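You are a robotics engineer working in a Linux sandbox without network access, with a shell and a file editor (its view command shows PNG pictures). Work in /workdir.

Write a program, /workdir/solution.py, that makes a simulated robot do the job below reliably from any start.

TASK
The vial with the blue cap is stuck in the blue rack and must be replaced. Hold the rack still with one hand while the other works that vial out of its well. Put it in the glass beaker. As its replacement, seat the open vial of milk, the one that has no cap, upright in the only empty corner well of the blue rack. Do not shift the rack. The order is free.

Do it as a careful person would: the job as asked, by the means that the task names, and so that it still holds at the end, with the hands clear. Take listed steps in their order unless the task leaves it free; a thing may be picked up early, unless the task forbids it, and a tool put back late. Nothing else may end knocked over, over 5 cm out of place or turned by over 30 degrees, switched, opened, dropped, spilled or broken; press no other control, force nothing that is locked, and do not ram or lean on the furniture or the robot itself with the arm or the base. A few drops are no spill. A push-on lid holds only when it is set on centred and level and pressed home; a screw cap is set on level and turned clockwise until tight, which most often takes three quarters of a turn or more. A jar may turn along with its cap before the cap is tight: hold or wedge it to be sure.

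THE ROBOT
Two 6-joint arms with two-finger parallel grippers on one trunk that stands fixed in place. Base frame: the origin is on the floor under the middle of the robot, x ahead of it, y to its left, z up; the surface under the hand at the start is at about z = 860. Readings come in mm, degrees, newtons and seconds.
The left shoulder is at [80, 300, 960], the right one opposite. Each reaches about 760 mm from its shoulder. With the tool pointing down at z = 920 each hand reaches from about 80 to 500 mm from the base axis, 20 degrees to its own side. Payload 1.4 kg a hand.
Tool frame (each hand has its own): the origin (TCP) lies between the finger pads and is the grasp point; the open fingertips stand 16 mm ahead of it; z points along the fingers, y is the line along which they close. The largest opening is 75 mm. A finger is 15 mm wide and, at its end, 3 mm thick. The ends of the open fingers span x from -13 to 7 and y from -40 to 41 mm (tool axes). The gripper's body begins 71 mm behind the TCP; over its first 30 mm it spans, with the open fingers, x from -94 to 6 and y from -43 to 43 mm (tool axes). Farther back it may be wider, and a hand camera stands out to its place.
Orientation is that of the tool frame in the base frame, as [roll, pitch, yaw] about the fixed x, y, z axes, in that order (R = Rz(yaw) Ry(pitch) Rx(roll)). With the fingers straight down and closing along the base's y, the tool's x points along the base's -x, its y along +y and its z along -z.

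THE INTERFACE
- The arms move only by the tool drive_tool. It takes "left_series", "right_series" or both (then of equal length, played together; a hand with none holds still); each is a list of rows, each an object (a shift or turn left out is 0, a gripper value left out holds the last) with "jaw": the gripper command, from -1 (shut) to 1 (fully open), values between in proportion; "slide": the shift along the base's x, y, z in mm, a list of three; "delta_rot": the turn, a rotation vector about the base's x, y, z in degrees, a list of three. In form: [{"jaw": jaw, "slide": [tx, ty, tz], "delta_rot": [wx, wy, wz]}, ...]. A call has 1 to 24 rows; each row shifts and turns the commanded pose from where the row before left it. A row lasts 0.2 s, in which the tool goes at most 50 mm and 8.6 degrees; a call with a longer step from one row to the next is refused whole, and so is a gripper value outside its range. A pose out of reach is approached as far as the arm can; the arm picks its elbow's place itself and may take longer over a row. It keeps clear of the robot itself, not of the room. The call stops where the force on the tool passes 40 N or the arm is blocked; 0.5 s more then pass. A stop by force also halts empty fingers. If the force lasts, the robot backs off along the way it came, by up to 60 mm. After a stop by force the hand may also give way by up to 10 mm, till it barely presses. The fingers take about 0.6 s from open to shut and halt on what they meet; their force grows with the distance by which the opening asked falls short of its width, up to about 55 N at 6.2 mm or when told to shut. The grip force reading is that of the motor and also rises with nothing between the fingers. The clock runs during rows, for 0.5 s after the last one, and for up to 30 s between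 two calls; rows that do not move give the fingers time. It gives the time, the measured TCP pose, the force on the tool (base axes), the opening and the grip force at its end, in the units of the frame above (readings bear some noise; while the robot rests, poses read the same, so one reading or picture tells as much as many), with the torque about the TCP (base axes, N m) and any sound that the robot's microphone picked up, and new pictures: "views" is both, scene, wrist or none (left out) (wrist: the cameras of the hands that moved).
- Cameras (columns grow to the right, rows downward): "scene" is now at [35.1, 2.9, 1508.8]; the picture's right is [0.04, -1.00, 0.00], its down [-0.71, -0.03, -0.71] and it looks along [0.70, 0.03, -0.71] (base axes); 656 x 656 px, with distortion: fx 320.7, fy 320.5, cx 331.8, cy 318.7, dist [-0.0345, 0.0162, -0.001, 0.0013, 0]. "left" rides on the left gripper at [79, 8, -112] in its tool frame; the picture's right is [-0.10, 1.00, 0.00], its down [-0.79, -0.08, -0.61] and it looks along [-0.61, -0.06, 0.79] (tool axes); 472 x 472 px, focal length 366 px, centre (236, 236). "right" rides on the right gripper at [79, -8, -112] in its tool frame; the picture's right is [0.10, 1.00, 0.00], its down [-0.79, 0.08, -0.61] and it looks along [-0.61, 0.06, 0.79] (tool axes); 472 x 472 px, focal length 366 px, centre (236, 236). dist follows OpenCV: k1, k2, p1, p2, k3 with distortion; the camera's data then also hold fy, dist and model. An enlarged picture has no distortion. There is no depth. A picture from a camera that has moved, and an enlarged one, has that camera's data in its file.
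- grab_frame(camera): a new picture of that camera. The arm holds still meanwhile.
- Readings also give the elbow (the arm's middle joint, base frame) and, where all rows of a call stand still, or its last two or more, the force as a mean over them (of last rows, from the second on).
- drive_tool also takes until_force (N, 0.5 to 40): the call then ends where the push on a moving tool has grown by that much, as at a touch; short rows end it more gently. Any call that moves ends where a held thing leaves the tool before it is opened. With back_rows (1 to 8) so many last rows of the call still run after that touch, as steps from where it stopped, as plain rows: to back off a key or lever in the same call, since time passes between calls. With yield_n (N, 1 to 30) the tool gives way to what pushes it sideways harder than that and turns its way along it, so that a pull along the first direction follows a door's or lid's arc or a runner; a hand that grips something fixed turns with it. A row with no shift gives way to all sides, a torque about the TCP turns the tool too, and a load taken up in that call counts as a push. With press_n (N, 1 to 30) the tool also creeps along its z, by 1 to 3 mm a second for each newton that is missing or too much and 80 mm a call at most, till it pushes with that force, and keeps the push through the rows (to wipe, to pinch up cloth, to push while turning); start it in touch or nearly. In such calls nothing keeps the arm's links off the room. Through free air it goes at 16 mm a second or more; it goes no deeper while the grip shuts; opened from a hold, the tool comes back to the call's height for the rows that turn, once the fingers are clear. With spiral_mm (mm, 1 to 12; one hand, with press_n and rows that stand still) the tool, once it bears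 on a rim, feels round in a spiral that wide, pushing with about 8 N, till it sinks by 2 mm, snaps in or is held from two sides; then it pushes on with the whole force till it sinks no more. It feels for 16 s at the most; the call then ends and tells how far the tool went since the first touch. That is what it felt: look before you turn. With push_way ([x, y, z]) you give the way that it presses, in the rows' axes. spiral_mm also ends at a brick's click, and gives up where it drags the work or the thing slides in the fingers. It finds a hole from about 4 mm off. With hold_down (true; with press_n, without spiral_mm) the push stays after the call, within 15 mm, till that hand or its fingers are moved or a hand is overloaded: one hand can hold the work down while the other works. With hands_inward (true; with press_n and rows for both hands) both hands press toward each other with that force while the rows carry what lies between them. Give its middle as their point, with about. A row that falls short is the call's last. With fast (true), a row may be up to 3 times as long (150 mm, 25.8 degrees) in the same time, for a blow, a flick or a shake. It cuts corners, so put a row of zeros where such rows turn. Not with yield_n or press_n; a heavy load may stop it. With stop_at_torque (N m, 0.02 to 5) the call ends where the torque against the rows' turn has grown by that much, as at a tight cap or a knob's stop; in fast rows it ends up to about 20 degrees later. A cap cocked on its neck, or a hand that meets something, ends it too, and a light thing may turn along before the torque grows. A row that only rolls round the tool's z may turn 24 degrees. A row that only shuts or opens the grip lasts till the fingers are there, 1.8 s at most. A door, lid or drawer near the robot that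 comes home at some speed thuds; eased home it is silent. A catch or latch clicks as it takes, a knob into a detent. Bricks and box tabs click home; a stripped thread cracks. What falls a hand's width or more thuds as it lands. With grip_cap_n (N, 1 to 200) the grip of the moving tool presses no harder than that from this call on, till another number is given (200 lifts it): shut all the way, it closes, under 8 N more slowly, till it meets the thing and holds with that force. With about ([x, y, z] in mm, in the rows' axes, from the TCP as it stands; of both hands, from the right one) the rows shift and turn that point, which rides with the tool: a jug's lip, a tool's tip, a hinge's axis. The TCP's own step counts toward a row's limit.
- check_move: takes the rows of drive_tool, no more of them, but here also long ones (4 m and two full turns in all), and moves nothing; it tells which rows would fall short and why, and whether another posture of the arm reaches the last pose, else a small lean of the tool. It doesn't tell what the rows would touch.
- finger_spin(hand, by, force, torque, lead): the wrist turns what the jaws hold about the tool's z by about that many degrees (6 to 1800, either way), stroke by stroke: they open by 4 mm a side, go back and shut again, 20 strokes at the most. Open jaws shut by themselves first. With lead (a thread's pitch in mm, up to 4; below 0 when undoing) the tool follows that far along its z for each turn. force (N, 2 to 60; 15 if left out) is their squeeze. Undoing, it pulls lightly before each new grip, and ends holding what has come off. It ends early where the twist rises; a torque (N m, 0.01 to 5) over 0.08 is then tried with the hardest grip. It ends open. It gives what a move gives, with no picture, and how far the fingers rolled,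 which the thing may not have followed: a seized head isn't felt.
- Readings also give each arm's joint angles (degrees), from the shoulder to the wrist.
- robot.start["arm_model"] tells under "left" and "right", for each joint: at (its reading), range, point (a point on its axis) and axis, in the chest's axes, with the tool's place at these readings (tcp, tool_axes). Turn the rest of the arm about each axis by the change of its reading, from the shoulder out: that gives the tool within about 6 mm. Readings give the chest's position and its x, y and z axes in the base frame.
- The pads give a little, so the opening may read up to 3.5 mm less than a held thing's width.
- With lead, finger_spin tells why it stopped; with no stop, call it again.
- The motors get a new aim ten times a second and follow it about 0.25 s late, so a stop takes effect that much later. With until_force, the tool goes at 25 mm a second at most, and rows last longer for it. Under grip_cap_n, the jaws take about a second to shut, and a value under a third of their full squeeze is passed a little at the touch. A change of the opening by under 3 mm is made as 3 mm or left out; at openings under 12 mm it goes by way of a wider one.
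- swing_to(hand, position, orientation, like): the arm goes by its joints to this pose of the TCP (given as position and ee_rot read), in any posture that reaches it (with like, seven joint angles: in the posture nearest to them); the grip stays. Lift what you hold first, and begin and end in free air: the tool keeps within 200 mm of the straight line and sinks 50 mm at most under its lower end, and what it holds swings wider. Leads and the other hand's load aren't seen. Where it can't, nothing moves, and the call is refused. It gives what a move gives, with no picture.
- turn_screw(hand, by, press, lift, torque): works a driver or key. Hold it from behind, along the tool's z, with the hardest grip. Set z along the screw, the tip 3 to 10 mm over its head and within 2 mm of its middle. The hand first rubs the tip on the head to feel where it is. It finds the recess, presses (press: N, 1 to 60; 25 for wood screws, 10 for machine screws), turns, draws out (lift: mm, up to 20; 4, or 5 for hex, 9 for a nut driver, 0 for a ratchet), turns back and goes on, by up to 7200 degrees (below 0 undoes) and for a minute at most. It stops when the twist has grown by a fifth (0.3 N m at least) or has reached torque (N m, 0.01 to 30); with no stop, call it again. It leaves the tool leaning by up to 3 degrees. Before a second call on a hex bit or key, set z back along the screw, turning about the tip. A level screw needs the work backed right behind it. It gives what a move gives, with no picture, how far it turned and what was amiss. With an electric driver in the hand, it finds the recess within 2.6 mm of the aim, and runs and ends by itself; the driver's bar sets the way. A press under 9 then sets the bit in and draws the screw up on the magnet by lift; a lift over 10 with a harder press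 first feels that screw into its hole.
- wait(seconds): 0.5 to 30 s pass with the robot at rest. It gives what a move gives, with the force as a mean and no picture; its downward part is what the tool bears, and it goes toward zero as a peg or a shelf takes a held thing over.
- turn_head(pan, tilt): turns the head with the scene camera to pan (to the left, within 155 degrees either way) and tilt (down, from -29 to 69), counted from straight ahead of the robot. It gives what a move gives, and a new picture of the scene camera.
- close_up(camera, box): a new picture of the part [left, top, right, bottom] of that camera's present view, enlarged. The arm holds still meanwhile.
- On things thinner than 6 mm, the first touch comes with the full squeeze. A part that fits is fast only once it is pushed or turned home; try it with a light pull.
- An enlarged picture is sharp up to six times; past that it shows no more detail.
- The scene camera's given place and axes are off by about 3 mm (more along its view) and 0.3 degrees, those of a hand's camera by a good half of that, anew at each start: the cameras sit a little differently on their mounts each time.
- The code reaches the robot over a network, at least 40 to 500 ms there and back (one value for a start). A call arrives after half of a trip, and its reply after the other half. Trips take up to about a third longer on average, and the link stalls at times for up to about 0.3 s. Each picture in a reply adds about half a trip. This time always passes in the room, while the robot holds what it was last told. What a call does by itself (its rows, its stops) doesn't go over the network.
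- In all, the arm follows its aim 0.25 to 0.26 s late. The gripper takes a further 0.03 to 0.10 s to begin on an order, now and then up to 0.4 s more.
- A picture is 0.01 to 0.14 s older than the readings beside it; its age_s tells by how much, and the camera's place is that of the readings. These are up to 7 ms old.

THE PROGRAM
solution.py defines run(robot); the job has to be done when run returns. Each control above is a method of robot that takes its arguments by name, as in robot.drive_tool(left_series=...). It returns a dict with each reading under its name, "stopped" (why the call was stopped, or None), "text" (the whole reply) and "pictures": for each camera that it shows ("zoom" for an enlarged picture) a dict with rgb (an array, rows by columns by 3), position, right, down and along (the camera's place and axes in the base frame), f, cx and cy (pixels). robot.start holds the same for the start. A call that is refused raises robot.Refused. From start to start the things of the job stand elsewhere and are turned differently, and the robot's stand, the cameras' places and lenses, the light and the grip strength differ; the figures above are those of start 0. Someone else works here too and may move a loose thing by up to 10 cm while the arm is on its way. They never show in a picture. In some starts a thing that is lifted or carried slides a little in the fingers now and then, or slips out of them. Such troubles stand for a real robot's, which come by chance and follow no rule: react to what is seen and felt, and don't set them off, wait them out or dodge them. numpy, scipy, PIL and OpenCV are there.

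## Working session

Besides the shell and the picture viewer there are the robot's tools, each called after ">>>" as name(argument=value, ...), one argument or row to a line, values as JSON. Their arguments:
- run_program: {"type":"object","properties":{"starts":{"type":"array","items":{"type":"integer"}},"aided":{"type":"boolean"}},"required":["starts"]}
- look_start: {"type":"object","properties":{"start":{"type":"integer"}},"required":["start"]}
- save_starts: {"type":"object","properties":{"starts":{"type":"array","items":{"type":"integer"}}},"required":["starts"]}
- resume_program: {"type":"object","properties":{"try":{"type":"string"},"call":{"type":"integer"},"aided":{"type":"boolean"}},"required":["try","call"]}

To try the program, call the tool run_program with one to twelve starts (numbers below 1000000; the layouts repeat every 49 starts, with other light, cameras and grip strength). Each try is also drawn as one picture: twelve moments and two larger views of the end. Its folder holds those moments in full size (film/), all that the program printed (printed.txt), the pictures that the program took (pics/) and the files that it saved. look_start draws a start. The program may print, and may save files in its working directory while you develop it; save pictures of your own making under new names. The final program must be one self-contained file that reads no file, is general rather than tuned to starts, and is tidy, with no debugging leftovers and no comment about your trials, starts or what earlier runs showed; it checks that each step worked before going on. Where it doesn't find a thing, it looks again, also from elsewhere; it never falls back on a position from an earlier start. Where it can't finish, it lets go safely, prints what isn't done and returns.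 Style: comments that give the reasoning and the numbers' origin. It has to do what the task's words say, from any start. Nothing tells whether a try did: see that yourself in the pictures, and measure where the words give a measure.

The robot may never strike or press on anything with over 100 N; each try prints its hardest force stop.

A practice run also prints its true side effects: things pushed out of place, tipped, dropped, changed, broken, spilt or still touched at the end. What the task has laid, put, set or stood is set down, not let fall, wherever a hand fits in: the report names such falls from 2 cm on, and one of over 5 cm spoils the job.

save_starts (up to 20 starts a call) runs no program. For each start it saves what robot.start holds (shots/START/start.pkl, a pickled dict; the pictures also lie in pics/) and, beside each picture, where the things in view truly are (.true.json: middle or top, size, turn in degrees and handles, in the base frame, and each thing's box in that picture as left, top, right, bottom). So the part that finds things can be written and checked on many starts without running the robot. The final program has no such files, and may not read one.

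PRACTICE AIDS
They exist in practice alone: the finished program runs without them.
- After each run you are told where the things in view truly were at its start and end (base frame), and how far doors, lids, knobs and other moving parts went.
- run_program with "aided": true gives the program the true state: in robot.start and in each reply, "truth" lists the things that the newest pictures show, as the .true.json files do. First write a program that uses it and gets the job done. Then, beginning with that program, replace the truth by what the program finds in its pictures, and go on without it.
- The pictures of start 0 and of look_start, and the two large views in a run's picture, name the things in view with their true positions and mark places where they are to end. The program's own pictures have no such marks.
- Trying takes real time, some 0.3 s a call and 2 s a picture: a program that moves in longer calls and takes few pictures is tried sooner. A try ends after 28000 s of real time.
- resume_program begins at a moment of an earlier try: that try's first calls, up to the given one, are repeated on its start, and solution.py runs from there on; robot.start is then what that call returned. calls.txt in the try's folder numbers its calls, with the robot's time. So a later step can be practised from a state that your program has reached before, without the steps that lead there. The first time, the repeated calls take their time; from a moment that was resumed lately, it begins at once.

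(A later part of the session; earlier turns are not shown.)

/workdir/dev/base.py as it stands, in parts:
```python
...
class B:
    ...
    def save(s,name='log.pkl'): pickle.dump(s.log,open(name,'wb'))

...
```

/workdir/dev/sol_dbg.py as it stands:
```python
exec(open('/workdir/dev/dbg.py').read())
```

>>> run_program(
  starts=[210,211,212,213,214,215,216,217,218,219],
)

```text
start 210: the program ran to its end; ended at 356 s after 216 calls; force stops 0; side effects: none; picture: runs/051_start210/film.png
truly, at the start (base frame, mm): sample rack middle [551.0, 196.0, 903.0], turned -10.0 degrees; spare vial middle [562.0, 124.0, 923.0], turned 80.0 degrees; lab beaker middle [601.0, -258.0, 907.0], turned 45.0 degrees; spare vial middle [528.0, -128.0, 898.0], turned -105.0 degrees; sample vial middle [404.0, 292.0, 923.0], turned 80.0 degrees; vial cap middle [404.0, 292.0, 958.0], turned 80.0 degrees; sample vial middle [450.0, 284.0, 923.0], turned 80.0 degrees; vial cap middle [450.0, 284.0, 958.0], turned 80.0 degrees; sample vial middle [495.0, 276.0, 923.0], turned 80.0 degrees; vial cap middle [495.0, 276.0, 958.0], turned 80.0 degrees; sample vial middle [540.0, 268.0, 923.0], turned 80.0 degrees; vial cap middle [540.0, 268.0, 958.0], turned 80.0 degrees; sample vial middle [380.0, 156.0, 923.0], turned 80.0 degrees; sample vial middle [586.0, 260.0, 923.0], turned 80.0 degrees; vial cap middle [380.0, 156.0, 958.0], turned 80.0 degrees; vial cap middle [586.0, 260.0, 958.0], turned 80.0 degrees
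truly, at the end (base frame, mm): sample rack middle [551.0, 196.0, 903.0], turned -10.0 degrees; lab beaker middle [601.0, -258.0, 907.0], turned 45.0 degrees; spare vial middle [697.0, 99.0, 923.0], turned -54.0 degrees; vial cap middle [404.0, 292.0, 958.0], turned 80.0 degrees; sample vial middle [404.0, 292.0, 923.0], turned 80.0 degrees; vial cap middle [450.0, 284.0, 958.0], turned 80.0 degrees; sample vial middle [450.0, 284.0, 923.0], turned 80.0 degrees; vial cap middle [495.0, 276.0, 958.0], turned 80.0 degrees; sample vial middle [495.0, 276.0, 923.0], turned 80.0 degrees; vial cap middle [540.0, 268.0, 958.0], turned 80.0 degrees; vial cap middle [381.0, 156.0, 958.0], turned 80.0 degrees; sample vial middle [540.0, 268.0, 923.0], turned 80.0 degrees; right bay front latch middle [642.0, 525.0, 984.0], turned to 90.0 degrees (shut 0.0, open 90.0); sample vial middle [380.0, 156.0, 923.0], turned 80.0 degrees; vial cap middle [586.0, 260.0, 958.0], turned 80.0 degrees; sample vial middle [586.0, 260.0, 923.0], turned 80.0 degrees
truly, parts that move: mixer switch turns from 0 (shut) to 60 (open) degrees: 0 at the start, 0 to 0 on the way, 0 at the end; right bench drawer slides from 0 (shut) to 360 (open) mm: 0 at the start, 0 to 0 on the way, 0 at the end; right bay front latch turns from 0 (shut) to 90 (open) degrees: 90 at the start, 90 to 90 on the way, 90 at the end; mixer cup slides from 0 (shut) to 4 (open) mm: -0 at the start, -0 to -0 on the way, -0 at the end; kitchen scale tare button slides from 0 (shut) to 2 (open) mm: -0 at the start, -0 to -0 on the way, -0 at the end; count button slides from 0 (shut) to 3 (open) mm: -0 at the start, -0 to -0 on the way, -0 at the end
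Setback: the vial of milk did not go into its well.
Done: both vials are seen in their places.

start 211: the program ran to its end; ended at 339 s after 177 calls; force stops 0; side effects: none; picture: runs/051_start211/film.png
truly, at the start (base frame, mm): sample rack middle [583.0, 106.0, 903.0], turned 75.0 degrees; lab beaker middle [713.0, -282.0, 907.0], turned 159.0 degrees; spare vial middle [518.0, -240.0, 898.0], turned -160.0 degrees; sample vial middle [546.0, 235.0, 923.0], turned 165.0 degrees; sample vial middle [558.0, 279.0, 923.0], turned 165.0 degrees; sample vial middle [534.0, 191.0, 923.0], turned 165.0 degrees; vial cap middle [546.0, 235.0, 958.0], turned 165.0 degrees; vial cap middle [558.0, 279.0, 958.0], turned 165.0 degrees; vial cap middle [534.0, 191.0, 958.0], turned 165.0 degrees; sample vial middle [522.0, 146.0, 923.0], turned 165.0 degrees; vial cap middle [522.0, 146.0, 958.0], turned 165.0 degrees; sample vial middle [510.0, 102.0, 923.0], turned 165.0 degrees; vial cap middle [510.0, 102.0, 958.0], turned 165.0 degrees; sample vial middle [498.0, 57.0, 923.0], turned 165.0 degrees; vial cap middle [498.0, 57.0, 958.0], turned 165.0 degrees; sample vial middle [475.0, -32.0, 923.0], turned 165.0 degrees
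truly, at the end (base frame, mm): sample rack middle [583.0, 106.0, 903.0], turned 75.0 degrees; lab beaker middle [713.0, -282.0, 907.0], turned 158.0 degrees; spare vial middle [690.0, 244.0, 923.0], turned -146.0 degrees; vial cap middle [558.0, 279.0, 958.0], turned 165.0 degrees; sample vial middle [558.0, 279.0, 923.0], turned 165.0 degrees; vial cap middle [546.0, 235.0, 958.0], turned 165.0 degrees; sample vial middle [546.0, 235.0, 923.0], turned 165.0 degrees; vial cap middle [534.0, 190.0, 958.0], turned 165.0 degrees; sample vial middle [534.0, 190.0, 923.0], turned 165.0 degrees; vial cap middle [522.0, 146.0, 958.0], turned 165.0 degrees; sample vial middle [522.0, 146.0, 923.0], turned 165.0 degrees; vial cap middle [510.0, 102.0, 958.0], turned 165.0 degrees
truly, parts that move: right bench drawer slides from 0 (shut) to 360 (open) mm: 0 at the start, 0 to 0 on the way, 0 at the end; mixer switch turns from 0 (shut) to 60 (open) degrees: 0 at the start, 0 to 0 on the way, 0 at the end; right bay front latch turns from 0 (shut) to 90 (open) degrees: 90 at the start, 90 to 90 on the way, 90 at the end; mixer cup slides from 0 (shut) to 4 (open) mm: -0 at the start, -0 to -0 on the way, -0 at the end; kitchen scale tare button slides from 0 (shut) to 2 (open) mm: -0 at the start, -0 to -0 on the way, -0 at the end; count button slides from 0 (shut) to 3 (open) mm: -0 at the start, -0 to -0 on the way, -0 at the end
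Done: both vials are seen in their places.

start 212: the program ran to its end; ended at 316 s after 177 calls; force stops 0; side effects: none; picture: runs/051_start212/film.png
truly, at the start (base frame, mm): sample rack middle [602.0, 202.0, 903.0], turned 84.0 degrees; lab beaker middle [623.0, -111.0, 907.0], turned -5.0 degrees; spare vial middle [466.0, -151.0, 898.0], turned -129.0 degrees; sample vial middle [541.0, 278.0, 923.0], turned 174.0 degrees; sample vial middle [536.0, 232.0, 923.0], turned 174.0 degrees; vial cap middle [541.0, 278.0, 958.0], turned 174.0 degrees; vial cap middle [546.0, 324.0, 958.0], turned 174.0 degrees; vial cap middle [536.0, 232.0, 958.0], turned 174.0 degrees; sample vial middle [531.0, 186.0, 923.0], turned 174.0 degrees; vial cap middle [531.0, 186.0, 958.0], turned 174.0 degrees; sample vial middle [526.0, 141.0, 923.0], turned 174.0 degrees; vial cap middle [526.0, 141.0, 958.0], turned 174.0 degrees; sample vial middle [521.0, 95.0, 923.0], turned 174.0 degrees; vial cap middle [521.0, 95.0, 958.0], turned 174.0 degrees; sample vial middle [516.0, 49.0, 923.0], turned 174.0 degrees; vial cap middle [516.0, 49.0, 958.0], turned 174.0 degrees
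truly, at the end (base frame, mm): sample rack middle [602.0, 202.0, 903.0], turned 84.0 degrees; spare vial middle [634.0, -107.0, 902.0], turned 131.0 degrees; lab beaker middle [623.0, -111.0, 907.0], turned -5.0 degrees; spare vial middle [688.0, 356.0, 923.0], turned -114.0 degrees; vial cap middle [551.0, 369.0, 958.0], turned 174.0 degrees; vial cap middle [546.0, 324.0, 958.0], turned 174.0 degrees; sample vial middle [551.0, 369.0, 923.0], turned 174.0 degrees; sample vial middle [546.0, 324.0, 923.0], turned 174.0 degrees; vial cap middle [541.0, 278.0, 958.0], turned 174.0 degrees; sample vial middle [541.0, 278.0, 923.0], turned 174.0 degrees; vial cap middle [536.0, 232.0, 958.0], turned 174.0 degrees; sample vial middle [536.0, 232.0, 923.0], turned 174.0 degrees; vial cap middle [531.0, 187.0, 958.0], turned 174.0 degrees; sample vial middle [531.0, 187.0, 923.0], turned 174.0 degrees; vial cap middle [526.0, 141.0, 958.0], turned 174.0 degrees; sample vial middle [526.0, 141.0, 923.0], turned 174.0 degrees
truly, parts that move: right bench drawer slides from 0 (shut) to 360 (open) mm: 0 at the start, 0 to 0 on the way, 0 at the end; mixer switch turns from 0 (shut) to 60 (open) degrees: 0 at the start, 0 to 0 on the way, 0 at the end; mixer cup slides from 0 (shut) to 4 (open) mm: -0 at the start, -0 to -0 on the way, -0 at the end; right bay front latch turns from 0 (shut) to 90 (open) degrees: 90 at the start, 90 to 90 on the way, 90 at the end; count button slides from 0 (shut) to 3 (open) mm: -0 at the start, -0 to -0 on the way, -0 at the end
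Done: both vials are seen in their places.

start 213: the program ran to its end; ended at 228 s after 132 calls; force stops 0; side effects: none; picture: runs/051_start213/film.png
truly, at the start (base frame, mm): sample rack middle [566.0, 186.0, 903.0], turned -169.0 degrees; lab beaker middle [640.0, -20.0, 907.0], turned -88.0 degrees; spare vial middle [436.0, -10.0, 898.0], turned -99.0 degrees; vial cap middle [530.0, 249.0, 958.0], turned -79.0 degrees; sample vial middle [421.0, 88.0, 923.0], turned -79.0 degrees; vial cap middle [421.0, 88.0, 958.0], turned -79.0 degrees; vial cap middle [466.0, 96.0, 958.0], turned -79.0 degrees; vial cap middle [511.0, 105.0, 958.0], turned -79.0 degrees; vial cap middle [557.0, 114.0, 958.0], turned -79.0 degrees; count button middle [728.0, 395.0, 932.0], slid to -0.0 (shut 0.0, open 3.0); sample vial middle [711.0, 284.0, 923.0], turned -79.0 degrees; vial cap middle [711.0, 284.0, 958.0], turned -79.0 degrees; right bay front latch middle [692.0, 575.0, 984.0], turned to 90.0 degrees (shut 0.0, open 90.0); mixer switch middle [698.0, -90.0, 896.0], turned to 0.0 degrees (shut 0.0, open 60.0); right bench drawer middle [552.0, -13.0, 718.0], slid to 0.0 (shut 0.0, open 360.0); vial cap middle [602.0, 123.0, 958.0], turned -79.0 degrees
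truly, at the end (base frame, mm): sample rack middle [566.0, 186.0, 903.0], turned -169.0 degrees; lab beaker middle [640.0, -21.0, 907.0], turned -88.0 degrees; spare vial middle [396.0, 222.0, 923.0], turned -72.0 degrees; right bay front latch middle [692.0, 575.0, 984.0], turned to 90.0 degrees (shut 0.0, open 90.0); vial cap middle [421.0, 88.0, 958.0], turned -79.0 degrees; vial cap middle [466.0, 96.0, 958.0], turned -79.0 degrees; sample vial middle [421.0, 88.0, 923.0], turned -79.0 degrees; vial cap middle [511.0, 105.0, 958.0], turned -79.0 degrees; sample vial middle [466.0, 96.0, 923.0], turned -79.0 degrees
truly, parts that move: count button slides from 0 (shut) to 3 (open) mm: -0 at the start, -0 to -0 on the way, -0 at the end; right bay front latch turns from 0 (shut) to 90 (open) degrees: 90 at the start, 90 to 90 on the way, 90 at the end; mixer switch turns from 0 (shut) to 60 (open) degrees: 0 at the start, 0 to 0 on the way, 0 at the end; right bench drawer slides from 0 (shut) to 360 (open) mm: 0 at the start, 0 to 0 on the way, 0 at the end; mixer cup slides from 0 (shut) to 4 (open) mm: -0 at the start, -0 to -0 on the way, -0 at the end
Done: both vials are seen in their places.

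start 214: the program ran to its end; ended at 381 s after 218 calls; force stops 0; side effects: none; picture: runs/051_start214/film.png
truly, at the start (base frame, mm): sample rack middle [519.0, 145.0, 903.0], turned 113.0 degrees; lab beaker middle [592.0, -164.0, 907.0], turned 69.0 degrees; spare vial middle [451.0, -327.0, 898.0], turned 170.0 degrees; tray 5 rack front left well top [518.0, 320.0, 885.0], turned 113.0 degrees; sample vial middle [392.0, 265.0, 923.0], turned -157.0 degrees; vial cap middle [392.0, 265.0, 958.0], turned -157.0 degrees; sample vial middle [410.0, 223.0, 923.0], turned -157.0 degrees; vial cap middle [410.0, 223.0, 958.0], turned -157.0 degrees; sample vial middle [428.0, 181.0, 923.0], turned -157.0 degrees; vial cap middle [428.0, 181.0, 958.0], turned -157.0 degrees; sample vial middle [447.0, 139.0, 923.0], turned -157.0 degrees; vial cap middle [447.0, 139.0, 958.0], turned -157.0 degrees; vial cap middle [573.0, 194.0, 958.0], turned -157.0 degrees; middle bench drawer middle [552.0, 600.0, 718.0], slid to 0.0 (shut 0.0, open 360.0); sample vial middle [465.0, 96.0, 923.0], turned -157.0 degrees; vial cap middle [465.0, 96.0, 958.0], turned -157.0 degrees
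truly, at the end (base frame, mm): sample rack middle [519.0, 146.0, 903.0], turned 113.0 degrees; lab beaker middle [596.0, -162.0, 907.0], turned 63.0 degrees; spare vial middle [519.0, 321.0, 923.0], turned -110.0 degrees; tray 5 rack front left well top [519.0, 321.0, 885.0], turned 113.0 degrees; vial cap middle [392.0, 266.0, 958.0], turned -157.0 degrees; sample vial middle [392.0, 266.0, 923.0], turned -157.0 degrees; vial cap middle [410.0, 224.0, 958.0], turned -157.0 degrees; sample vial middle [410.0, 224.0, 923.0], turned -157.0 degrees; vial cap middle [429.0, 182.0, 958.0], turned -157.0 degrees; sample vial middle [429.0, 182.0, 923.0], turned -157.0 degrees; vial cap middle [447.0, 139.0, 958.0], turned -157.0 degrees; sample vial middle [447.0, 139.0, 923.0], turned -157.0 degrees; right bay front latch middle [692.0, 475.0, 984.0], turned to 90.0 degrees (shut 0.0, open 90.0); vial cap middle [465.0, 97.0, 958.0], turned -157.0 degrees; sample vial middle [465.0, 97.0, 923.0], turned -157.0 degrees
truly, parts that move: middle bench drawer slides from 0 (shut) to 360 (open) mm: 0 at the start, 0 to 0 on the way, 0 at the end; right bay front latch turns from 0 (shut) to 90 (open) degrees: 90 at the start, 90 to 90 on the way, 90 at the end; right bench drawer slides from 0 (shut) to 360 (open) mm: 0 at the start, 0 to 0 on the way, 0 at the end; mixer switch turns from 0 (shut) to 60 (open) degrees: 0 at the start, 0 to 0 on the way, 0 at the end; mixer cup slides from 0 (shut) to 4 (open) mm: -0 at the start, -0 to -0 on the way, -0 at the end; count button slides from 0 (shut) to 3 (open) mm: -0 at the start, -0 to -0 on the way, -0 at the end
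Done: both vials are seen in their places.

start 215: the program ran to its end; ended at 285 s after 163 calls; force stops 0; side effects: none; picture: runs/051_start215/film.png
truly, at the start (base frame, mm): sample rack middle [553.0, 157.0, 903.0], turned 94.0 degrees; lab beaker middle [593.0, -159.0, 907.0], turned -99.0 degrees; spare vial middle [473.0, -174.0, 898.0], turned 7.0 degrees; sample vial middle [472.0, 312.0, 923.0], turned -176.0 degrees; sample vial middle [475.0, 266.0, 923.0], turned -176.0 degrees; vial cap middle [472.0, 312.0, 958.0], turned -176.0 degrees; vial cap middle [475.0, 266.0, 958.0], turned -176.0 degrees; sample vial middle [479.0, 221.0, 923.0], turned -176.0 degrees; vial cap middle [479.0, 221.0, 958.0], turned -176.0 degrees; sample vial middle [482.0, 175.0, 923.0], turned -176.0 degrees; vial cap middle [482.0, 175.0, 958.0], turned -176.0 degrees; sample vial middle [486.0, 129.0, 923.0], turned -176.0 degrees; vial cap middle [486.0, 129.0, 958.0], turned -176.0 degrees; sample vial middle [489.0, 83.0, 923.0], turned -176.0 degrees; vial cap middle [489.0, 83.0, 958.0], turned -176.0 degrees; sample vial middle [497.0, -9.0, 923.0], turned -176.0 degrees
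truly, at the end (base frame, mm): sample rack middle [553.0, 157.0, 903.0], turned 94.0 degrees; lab beaker middle [593.0, -159.0, 907.0], turned -99.0 degrees; spare vial middle [610.0, 321.0, 923.0], turned 60.0 degrees; vial cap middle [472.0, 312.0, 958.0], turned -176.0 degrees; sample vial middle [472.0, 312.0, 923.0], turned -176.0 degrees; vial cap middle [475.0, 266.0, 958.0], turned -176.0 degrees; sample vial middle [475.0, 266.0, 923.0], turned -176.0 degrees; vial cap middle [479.0, 221.0, 958.0], turned -176.0 degrees; sample vial middle [479.0, 221.0, 923.0], turned -176.0 degrees; vial cap middle [482.0, 175.0, 958.0], turned -176.0 degrees; sample vial middle [482.0, 175.0, 923.0], turned -176.0 degrees; right bay front latch middle [692.0, 525.0, 984.0], turned to 90.0 degrees (shut 0.0, open 90.0); vial cap middle [486.0, 129.0, 958.0], turned -176.0 degrees; sample vial middle [486.0, 129.0, 923.0], turned -176.0 degrees
truly, parts that move: right bench drawer slides from 0 (shut) to 360 (open) mm: 0 at the start, 0 to 0 on the way, 0 at the end; mixer switch turns from 0 (shut) to 60 (open) degrees: 0 at the start, 0 to 0 on the way, 0 at the end; right bay front latch turns from 0 (shut) to 90 (open) degrees: 90 at the start, 90 to 90 on the way, 90 at the end; mixer cup slides from 0 (shut) to 4 (open) mm: -0 at the start, -0 to -0 on the way, -0 at the end; count button slides from 0 (shut) to 3 (open) mm: -0 at the start, -0 to -0 on the way, -0 at the end
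Done: both vials are seen in their places.

start 216: the program ran to its end; ended at 227 s after 131 calls; force stops 0; side effects: none; picture: runs/051_start216/film.png
truly, at the start (base frame, mm): sample rack middle [569.0, 169.0, 903.0], turned -89.0 degrees; lab beaker middle [625.0, -255.0, 907.0], turned -61.0 degrees; spare vial middle [525.0, -174.0, 898.0], turned 161.0 degrees; sample vial middle [498.0, 329.0, 923.0], turned 1.0 degrees; vial cap middle [498.0, 329.0, 958.0], turned 1.0 degrees; vial cap middle [500.0, 145.0, 958.0], turned 1.0 degrees; right bench drawer middle [552.0, -113.0, 718.0], slid to 0.0 (shut 0.0, open 360.0); mixer switch middle [698.0, -190.0, 896.0], turned to 0.0 degrees (shut 0.0, open 60.0); sample vial middle [637.0, 285.0, 923.0], turned 1.0 degrees; sample vial middle [636.0, 331.0, 923.0], turned 1.0 degrees; sample vial middle [637.0, 239.0, 923.0], turned 1.0 degrees; vial cap middle [637.0, 285.0, 958.0], turned 1.0 degrees; vial cap middle [636.0, 331.0, 958.0], turned 1.0 degrees; vial cap middle [637.0, 239.0, 958.0], turned 1.0 degrees; sample vial middle [638.0, 193.0, 923.0], turned 1.0 degrees; vial cap middle [638.0, 193.0, 958.0], turned 1.0 degrees
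truly, at the end (base frame, mm): sample rack middle [569.0, 169.0, 903.0], turned -89.0 degrees; spare vial middle [629.0, -256.0, 902.0], turned -61.0 degrees; lab beaker middle [625.0, -255.0, 907.0], turned -61.0 degrees; spare vial middle [501.0, 8.0, 923.0], turned -179.0 degrees; tray 5 rack front left well top [502.0, 7.0, 885.0], turned -89.0 degrees; vial cap middle [498.0, 329.0, 958.0], turned 1.0 degrees; sample vial middle [498.0, 329.0, 923.0], turned 1.0 degrees; vial cap middle [636.0, 331.0, 958.0], turned 1.0 degrees; sample vial middle [636.0, 331.0, 923.0], turned 1.0 degrees; right bay front latch middle [692.0, 475.0, 984.0], turned to 90.0 degrees (shut 0.0, open 90.0); vial cap middle [637.0, 285.0, 958.0], turned 1.0 degrees; sample vial middle [637.0, 285.0, 923.0], turned 1.0 degrees; vial cap middle [637.0, 239.0, 958.0], turned 1.0 degrees; vial cap middle [629.0, -256.0, 937.0], turned -61.0 degrees; sample vial middle [637.0, 239.0, 923.0], turned 1.0 degrees
truly, parts that move: right bench drawer slides from 0 (shut) to 360 (open) mm: 0 at the start, 0 to 0 on the way, 0 at the end; mixer switch turns from 0 (shut) to 60 (open) degrees: 0 at the start, 0 to 0 on the way, 0 at the end; right bay front latch turns from 0 (shut) to 90 (open) degrees: 90 at the start, 90 to 90 on the way, 90 at the end; mixer cup slides from 0 (shut) to 4 (open) mm: -0 at the start, -0 to -0 on the way, -0 at the end
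Done: both vials are seen in their places.

start 217: the program ran to its end; ended at 233 s after 125 calls; force stops 0; side effects: none; picture: runs/051_start217/film.png
truly, at the start (base frame, mm): sample rack middle [528.0, 158.0, 903.0], turned -104.0 degrees; lab beaker middle [570.0, -124.0, 907.0], turned 11.0 degrees; spare vial middle [515.0, -307.0, 898.0], turned 23.0 degrees; vial cap middle [455.0, 152.0, 958.0], turned -14.0 degrees; right bench drawer middle [552.0, -113.0, 718.0], slid to 0.0 (shut 0.0, open 360.0); mixer switch middle [698.0, -190.0, 896.0], turned to 0.0 degrees (shut 0.0, open 60.0); sample vial middle [612.0, 208.0, 923.0], turned -14.0 degrees; sample vial middle [623.0, 253.0, 923.0], turned -14.0 degrees; sample vial middle [601.0, 163.0, 923.0], turned -14.0 degrees; sample vial middle [556.0, -15.0, 923.0], turned -14.0 degrees; vial cap middle [612.0, 208.0, 958.0], turned -14.0 degrees; vial cap middle [623.0, 253.0, 958.0], turned -14.0 degrees; sample vial middle [634.0, 297.0, 923.0], turned -14.0 degrees; vial cap middle [601.0, 163.0, 958.0], turned -14.0 degrees; vial cap middle [556.0, -15.0, 958.0], turned -14.0 degrees; vial cap middle [634.0, 297.0, 958.0], turned -14.0 degrees
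truly, at the end (base frame, mm): sample rack middle [528.0, 158.0, 903.0], turned -104.0 degrees; lab beaker middle [570.0, -124.0, 907.0], turned 11.0 degrees; spare vial middle [424.0, 19.0, 923.0], turned 64.0 degrees; vial cap middle [500.0, 331.0, 958.0], turned -14.0 degrees; sample vial middle [500.0, 331.0, 923.0], turned -14.0 degrees; vial cap middle [634.0, 297.0, 958.0], turned -14.0 degrees; right bay front latch middle [692.0, 475.0, 984.0], turned to 90.0 degrees (shut 0.0, open 90.0); vial cap middle [623.0, 253.0, 958.0], turned -14.0 degrees; sample vial middle [634.0, 297.0, 923.0], turned -14.0 degrees; sample vial middle [623.0, 253.0, 923.0], turned -14.0 degrees; vial cap middle [612.0, 208.0, 958.0], turned -14.0 degrees; sample vial middle [612.0, 208.0, 923.0], turned -14.0 degrees
truly, parts that move: right bench drawer slides from 0 (shut) to 360 (open) mm: 0 at the start, 0 to 0 on the way, 0 at the end; mixer switch turns from 0 (shut) to 60 (open) degrees: 0 at the start, 0 to 0 on the way, 0 at the end; right bay front latch turns from 0 (shut) to 90 (open) degrees: 90 at the start, 90 to 90 on the way, 90 at the end; mixer cup slides from 0 (shut) to 4 (open) mm: -0 at the start, -0 to -0 on the way, -0 at the end
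Done: both vials are seen in their places.

start 218: the program ran to its end; ended at 294 s after 170 calls; force stops 0; side effects: none; picture: runs/051_start218/film.png
truly, at the start (base frame, mm): sample rack middle [555.0, 251.0, 903.0], turned 103.0 degrees; lab beaker middle [634.0, -181.0, 907.0], turned -134.0 degrees; spare vial middle [432.0, -59.0, 898.0], turned 68.0 degrees; sample vial middle [472.0, 303.0, 923.0], turned -167.0 degrees; vial cap middle [472.0, 303.0, 958.0], turned -167.0 degrees; sample vial middle [483.0, 258.0, 923.0], turned -167.0 degrees; vial cap middle [483.0, 258.0, 958.0], turned -167.0 degrees; sample vial middle [493.0, 213.0, 923.0], turned -167.0 degrees; vial cap middle [493.0, 213.0, 958.0], turned -167.0 degrees; sample vial middle [503.0, 168.0, 923.0], turned -167.0 degrees; vial cap middle [503.0, 168.0, 958.0], turned -167.0 degrees; sample vial middle [513.0, 124.0, 923.0], turned -167.0 degrees; vial cap middle [513.0, 124.0, 958.0], turned -167.0 degrees; sample vial middle [524.0, 79.0, 923.0], turned -167.0 degrees; vial cap middle [524.0, 79.0, 958.0], turned -167.0 degrees; vial cap middle [617.0, 289.0, 958.0], turned -167.0 degrees
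truly, at the end (base frame, mm): sample rack middle [555.0, 251.0, 903.0], turned 103.0 degrees; lab beaker middle [634.0, -181.0, 907.0], turned -134.0 degrees; spare vial middle [584.0, 423.0, 923.0], turned 125.0 degrees; vial cap middle [452.0, 393.0, 958.0], turned -167.0 degrees; sample vial middle [452.0, 393.0, 923.0], turned -167.0 degrees; vial cap middle [462.0, 348.0, 958.0], turned -167.0 degrees; sample vial middle [462.0, 348.0, 923.0], turned -167.0 degrees; vial cap middle [472.0, 303.0, 958.0], turned -167.0 degrees; sample vial middle [472.0, 303.0, 923.0], turned -167.0 degrees; vial cap middle [483.0, 258.0, 958.0], turned -167.0 degrees; sample vial middle [483.0, 258.0, 923.0], turned -167.0 degrees; vial cap middle [493.0, 213.0, 958.0], turned -167.0 degrees; sample vial middle [493.0, 213.0, 923.0], turned -167.0 degrees; vial cap middle [503.0, 168.0, 958.0], turned -167.0 degrees; sample vial middle [503.0, 168.0, 923.0], turned -167.0 degrees; right bay front latch middle [692.0, 525.0, 984.0], turned to 90.0 degrees (shut 0.0, open 90.0)
truly, parts that move: right bench drawer slides from 0 (shut) to 360 (open) mm: 0 at the start, 0 to 0 on the way, 0 at the end; mixer switch turns from 0 (shut) to 60 (open) degrees: 0 at the start, 0 to 0 on the way, 0 at the end; right bay front latch turns from 0 (shut) to 90 (open) degrees: 90 at the start, 90 to 90 on the way, 90 at the end; count button slides from 0 (shut) to 3 (open) mm: -0 at the start, -0 to -0 on the way, -0 at the end; mixer cup slides from 0 (shut) to 4 (open) mm: -0 at the start, -0 to -0 on the way, -0 at the end
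Done: both vials are seen in their places.

start 219: the program ran to its end; ended at 300 s after 169 calls; force stops 0; side effects: none; picture: runs/051_start219/film.png
truly, at the start (base frame, mm): sample rack middle [579.0, 125.0, 903.0], turned 151.0 degrees; lab beaker middle [724.0, -312.0, 907.0], turned -158.0 degrees; spare vial middle [595.0, -134.0, 898.0], turned 79.0 degrees; sample vial middle [405.0, 141.0, 923.0], turned -119.0 degrees; vial cap middle [405.0, 141.0, 958.0], turned -119.0 degrees; sample vial middle [445.0, 119.0, 923.0], turned -119.0 degrees; vial cap middle [445.0, 119.0, 958.0], turned -119.0 degrees; sample vial middle [485.0, 97.0, 923.0], turned -119.0 degrees; vial cap middle [485.0, 97.0, 958.0], turned -119.0 degrees; right bench drawer middle [552.0, -113.0, 718.0], slid to 0.0 (shut 0.0, open 360.0); vial cap middle [592.0, 197.0, 958.0], turned -119.0 degrees; mixer switch middle [698.0, -190.0, 896.0], turned to 0.0 degrees (shut 0.0, open 60.0); sample vial middle [526.0, 75.0, 923.0], turned -119.0 degrees; vial cap middle [526.0, 75.0, 958.0], turned -119.0 degrees; sample vial middle [566.0, 53.0, 923.0], turned -119.0 degrees; vial cap middle [566.0, 53.0, 958.0], turned -119.0 degrees
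truly, at the end (base frame, mm): sample rack middle [579.0, 125.0, 903.0], turned 151.0 degrees; lab beaker middle [725.0, -312.0, 907.0], turned -157.0 degrees; spare vial middle [471.0, 263.0, 923.0], turned 111.0 degrees; vial cap middle [405.0, 141.0, 958.0], turned -119.0 degrees; sample vial middle [405.0, 141.0, 923.0], turned -119.0 degrees; right bay front latch middle [692.0, 475.0, 984.0], turned to 90.0 degrees (shut 0.0, open 90.0); vial cap middle [445.0, 119.0, 958.0], turned -119.0 degrees; sample vial middle [445.0, 119.0, 923.0], turned -119.0 degrees; vial cap middle [485.0, 97.0, 958.0], turned -119.0 degrees
truly, parts that move: right bench drawer slides from 0 (shut) to 360 (open) mm: 0 at the start, 0 to 0 on the way, 0 at the end; mixer switch turns from 0 (shut) to 60 (open) degrees: 0 at the start, 0 to 0 on the way, 0 at the end; right bay front latch turns from 0 (shut) to 90 (open) degrees: 90 at the start, 90 to 90 on the way, 90 at the end; count button slides from 0 (shut) to 3 (open) mm: -0 at the start, -0 to -0 on the way, -0 at the end; mixer cup slides from 0 (shut) to 4 (open) mm: -0 at the start, -0 to -0 on the way, -0 at the end; kitchen scale tare button slides from 0 (shut) to 2 (open) mm: -0 at the start, -0 to -0 on the way, -0 at the end
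Done: both vials are seen in their places.
```

```bash
cd /workdir; ls runs/051_start210/film runs/051_start210/pics | tail -30; cat > dev/ends.py <<'EOF'
import sys,glob
from PIL import Image,ImageDraw
run=sys.argv[1]; dirs=sorted(glob.glob(f'/workdir/runs/{run}_start*'),key=lambda d:int(d.split('start')[-1]))
W=250; out=Image.new('RGB',(W*6,W*((len(dirs)+2)//3)))
for i,d in enumerate(dirs):
    z=sorted(glob.glob(d+'/pics/*zoom*.png'))[-3:]
    for j,f in enumerate((z[0],z[2])):
        im=Image.open(f).convert('RGB'); w=im.width
        c=0.16 if j==0 else 0.28
        im=im.crop((int(w*c),int(w*c),int(w*(1-c)),int(w*(1-c)))).resize((W,W)); ImageDraw.Draw(im).text((3,3),d.split('start')[-1],fill='red'); out.paste(im,((i%3*2+j)*W,i//3*W))
out.save('/workdir/dev/m1.png')
EOF
python dev/ends.py 051
```

```text
184_left.json
184_left.png
185_zoom.json
185_zoom.png
204_zoom.json
204_zoom.png
205_zoom.json
205_zoom.png
206_zoom.json
206_zoom.png
207_zoom.json
207_zoom.png
210_left.json
210_left.png
211_zoom.json
211_zoom.png
217_left.json
217_left.png
218_zoom.json
218_zoom.png
225_left.json
225_left.png
226_zoom.json
226_zoom.png
251_zoom.json
251_zoom.png
252_zoom.json
252_zoom.png
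253_zoom.json
253_zoom.png
```

View /workdir/dev/m1.png

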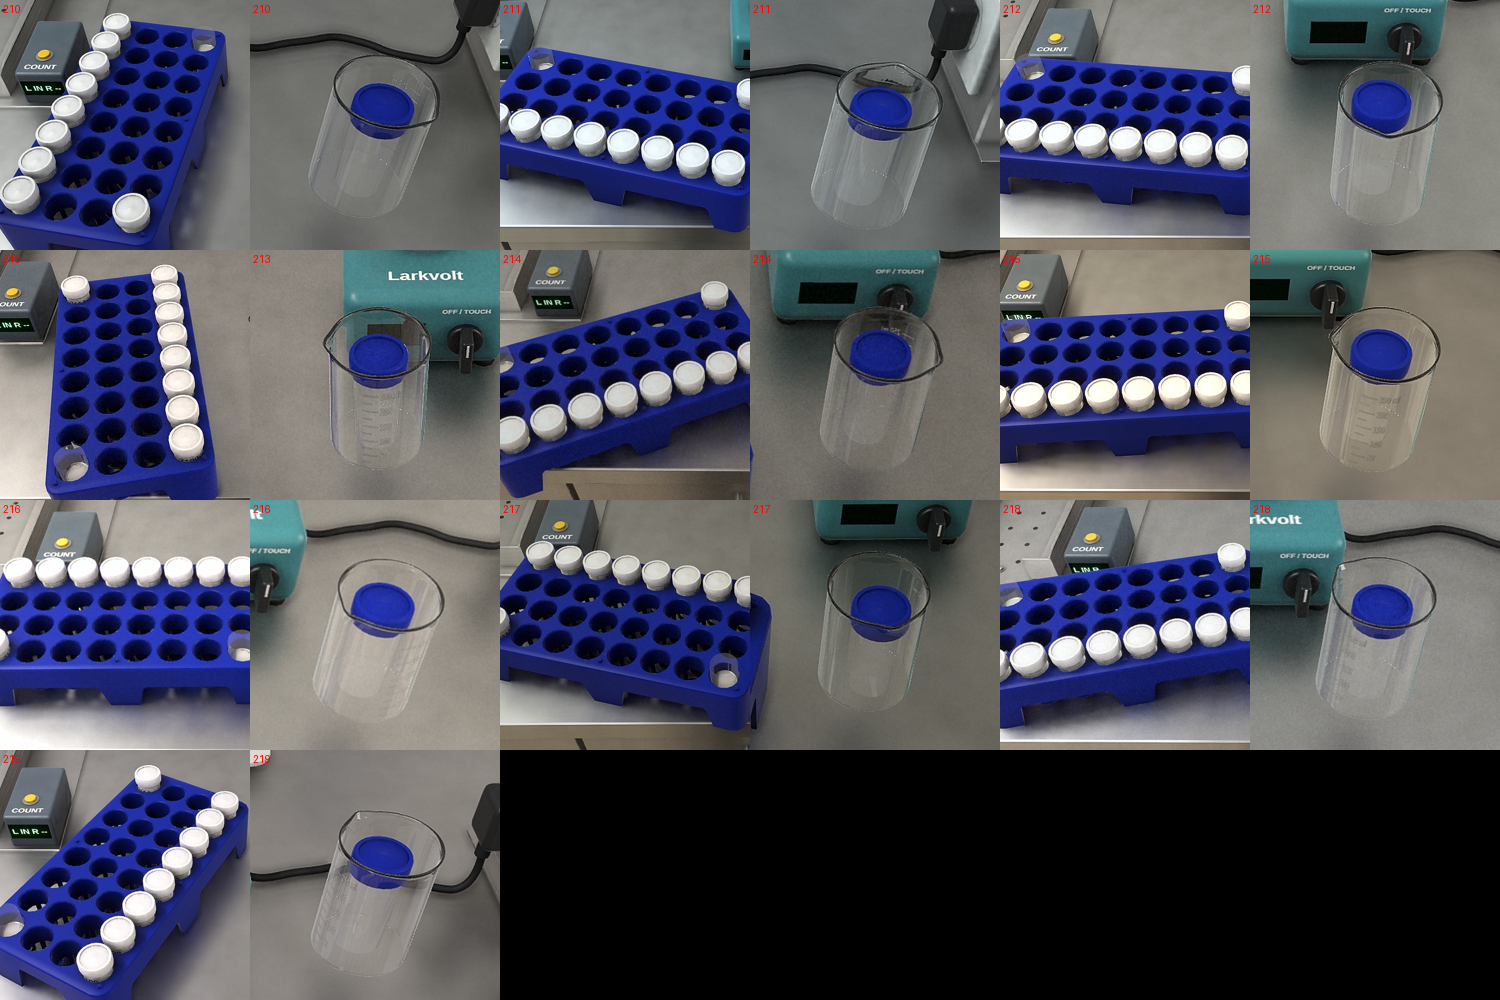

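```bash
cd /workdir; cp dev/sol_dbg.py solution.py
```

```text
(no output)
```

>>> run_program(
  starts=[210,214],
  aided=true,
)

```text
start 210: the program ran to its end; ended at 280 s after 175 calls; force stops 0; side effects: none; picture: runs/052_start210/film.png
truly, at the start (base frame, mm): sample rack middle [551.0, 196.0, 903.0], turned -10.0 degrees; spare vial middle [562.0, 124.0, 923.0], turned 80.0 degrees; lab beaker middle [601.0, -258.0, 907.0], turned 45.0 degrees; spare vial middle [528.0, -128.0, 898.0], turned -105.0 degrees; sample vial middle [404.0, 292.0, 923.0], turned 80.0 degrees; vial cap middle [404.0, 292.0, 958.0], turned 80.0 degrees; sample vial middle [450.0, 284.0, 923.0], turned 80.0 degrees; vial cap middle [450.0, 284.0, 958.0], turned 80.0 degrees; sample vial middle [495.0, 276.0, 923.0], turned 80.0 degrees; vial cap middle [495.0, 276.0, 958.0], turned 80.0 degrees; sample vial middle [540.0, 268.0, 923.0], turned 80.0 degrees; vial cap middle [540.0, 268.0, 958.0], turned 80.0 degrees; sample vial middle [380.0, 156.0, 923.0], turned 80.0 degrees; sample vial middle [586.0, 260.0, 923.0], turned 80.0 degrees; vial cap middle [380.0, 156.0, 958.0], turned 80.0 degrees; vial cap middle [586.0, 260.0, 958.0], turned 80.0 degrees
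truly, at the end (base frame, mm): sample rack middle [552.0, 196.0, 903.0], turned -10.0 degrees; lab beaker middle [604.0, -260.0, 907.0], turned 47.0 degrees; spare vial middle [697.0, 98.0, 923.0], turned -76.0 degrees; vial cap middle [405.0, 291.0, 958.0], turned 80.0 degrees; sample vial middle [405.0, 291.0, 923.0], turned 80.0 degrees; vial cap middle [450.0, 283.0, 958.0], turned 80.0 degrees; sample vial middle [450.0, 283.0, 923.0], turned 80.0 degrees; vial cap middle [496.0, 275.0, 958.0], turned 80.0 degrees; sample vial middle [496.0, 275.0, 923.0], turned 80.0 degrees; vial cap middle [541.0, 268.0, 958.0], turned 80.0 degrees; vial cap middle [382.0, 155.0, 958.0], turned 80.0 degrees; sample vial middle [541.0, 268.0, 923.0], turned 80.0 degrees; sample vial middle [382.0, 155.0, 923.0], turned 80.0 degrees; right bay front latch middle [642.0, 525.0, 984.0], turned to 90.0 degrees (shut 0.0, open 90.0); vial cap middle [586.0, 260.0, 958.0], turned 80.0 degrees; sample vial middle [586.0, 260.0, 923.0], turned 80.0 degrees
truly, parts that move: mixer switch turns from 0 (shut) to 60 (open) degrees: 0 at the start, 0 to 0 on the way, 0 at the end; right bench drawer slides from 0 (shut) to 360 (open) mm: 0 at the start, 0 to 0 on the way, 0 at the end; right bay front latch turns from 0 (shut) to 90 (open) degrees: 90 at the start, 90 to 90 on the way, 90 at the end; mixer cup slides from 0 (shut) to 4 (open) mm: -0 at the start, -0 to -0 on the way, -0 at the end; kitchen scale tare button slides from 0 (shut) to 2 (open) mm: -0 at the start, -0 to -0 on the way, -0 at the end
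10> plan_routes L t48 a5 b80 s+0/+0 c8 > R t48 a5 b80 s+0/+0 c31
10> plan_hold c75 [92. 46.] t83.0
10> plan_hold c25 [138.   0.] t36.0
!! 75 beaker moved [ 3. -2.  0.]
84> plan_routes L t68 a7 b69 s+0/+30 c54
101> plan_routes L t65 a8 b63 s+0/+30 c33
!! 166 rack moved [1. 0. 0.] 0.0
Done: both vials are seen in their places.

start 214: the program ran to its end; ended at 372 s after 217 calls; force stops 0; side effects: none; picture: runs/052_start214/film.png
truly, at the start (base frame, mm): sample rack middle [519.0, 145.0, 903.0], turned 113.0 degrees; lab beaker middle [592.0, -164.0, 907.0], turned 69.0 degrees; spare vial middle [451.0, -327.0, 898.0], turned 170.0 degrees; tray 5 rack front left well top [518.0, 320.0, 885.0], turned 113.0 degrees; sample vial middle [392.0, 265.0, 923.0], turned -157.0 degrees; vial cap middle [392.0, 265.0, 958.0], turned -157.0 degrees; sample vial middle [410.0, 223.0, 923.0], turned -157.0 degrees; vial cap middle [410.0, 223.0, 958.0], turned -157.0 degrees; sample vial middle [428.0, 181.0, 923.0], turned -157.0 degrees; vial cap middle [428.0, 181.0, 958.0], turned -157.0 degrees; sample vial middle [447.0, 139.0, 923.0], turned -157.0 degrees; vial cap middle [447.0, 139.0, 958.0], turned -157.0 degrees; vial cap middle [573.0, 194.0, 958.0], turned -157.0 degrees; middle bench drawer middle [552.0, 600.0, 718.0], slid to 0.0 (shut 0.0, open 360.0); sample vial middle [465.0, 96.0, 923.0], turned -157.0 degrees; vial cap middle [465.0, 96.0, 958.0], turned -157.0 degrees
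truly, at the end (base frame, mm): sample rack middle [519.0, 145.0, 903.0], turned 113.0 degrees; lab beaker middle [592.0, -164.0, 907.0], turned 69.0 degrees; spare vial middle [520.0, 319.0, 923.0], turned -108.0 degrees; tray 5 rack front left well top [518.0, 320.0, 885.0], turned 113.0 degrees; vial cap middle [392.0, 265.0, 958.0], turned -157.0 degrees; sample vial middle [392.0, 265.0, 923.0], turned -157.0 degrees; vial cap middle [410.0, 223.0, 958.0], turned -157.0 degrees; sample vial middle [410.0, 223.0, 923.0], turned -157.0 degrees; vial cap middle [428.0, 181.0, 958.0], turned -157.0 degrees; sample vial middle [428.0, 181.0, 923.0], turned -157.0 degrees; vial cap middle [447.0, 139.0, 958.0], turned -157.0 degrees; sample vial middle [447.0, 139.0, 923.0], turned -157.0 degrees; right bay front latch middle [692.0, 475.0, 984.0], turned to 90.0 degrees (shut 0.0, open 90.0); vial cap middle [465.0, 96.0, 958.0], turned -157.0 degrees; sample vial middle [465.0, 96.0, 923.0], turned -157.0 degrees
truly, parts that move: middle bench drawer slides from 0 (shut) to 360 (open) mm: 0 at the start, 0 to 0 on the way, 0 at the end; right bay front latch turns from 0 (shut) to 90 (open) degrees: 90 at the start, 90 to 90 on the way, 90 at the end; right bench drawer slides from 0 (shut) to 360 (open) mm: 0 at the start, 0 to 0 on the way, 0 at the end; mixer switch turns from 0 (shut) to 60 (open) degrees: 0 at the start, 0 to 0 on the way, 0 at the end; mixer cup slides from 0 (shut) to 4 (open) mm: -0 at the start, -0 to -0 on the way, -0 at the end; count button slides from 0 (shut) to 3 (open) mm: -0 at the start, -0 to -0 on the way, -0 at the end
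10> plan_routes L t48 a5 b80 s-10/+0 c10 > R t48 a5 b80 s+0/+0 c31
10> plan_hold c30 [-138.   -0.] t50.0
79> plan_routes R t48 a5 b80 s+0/+0 c31
127> plan_routes R t32 a4 b66 s+0/+0 c0 > L t48 a5 b68 s+0/+0 c15
166> plan_routes L t48 a5 b68 s+0/+0 c15
Done: both vials are seen in their places.
```

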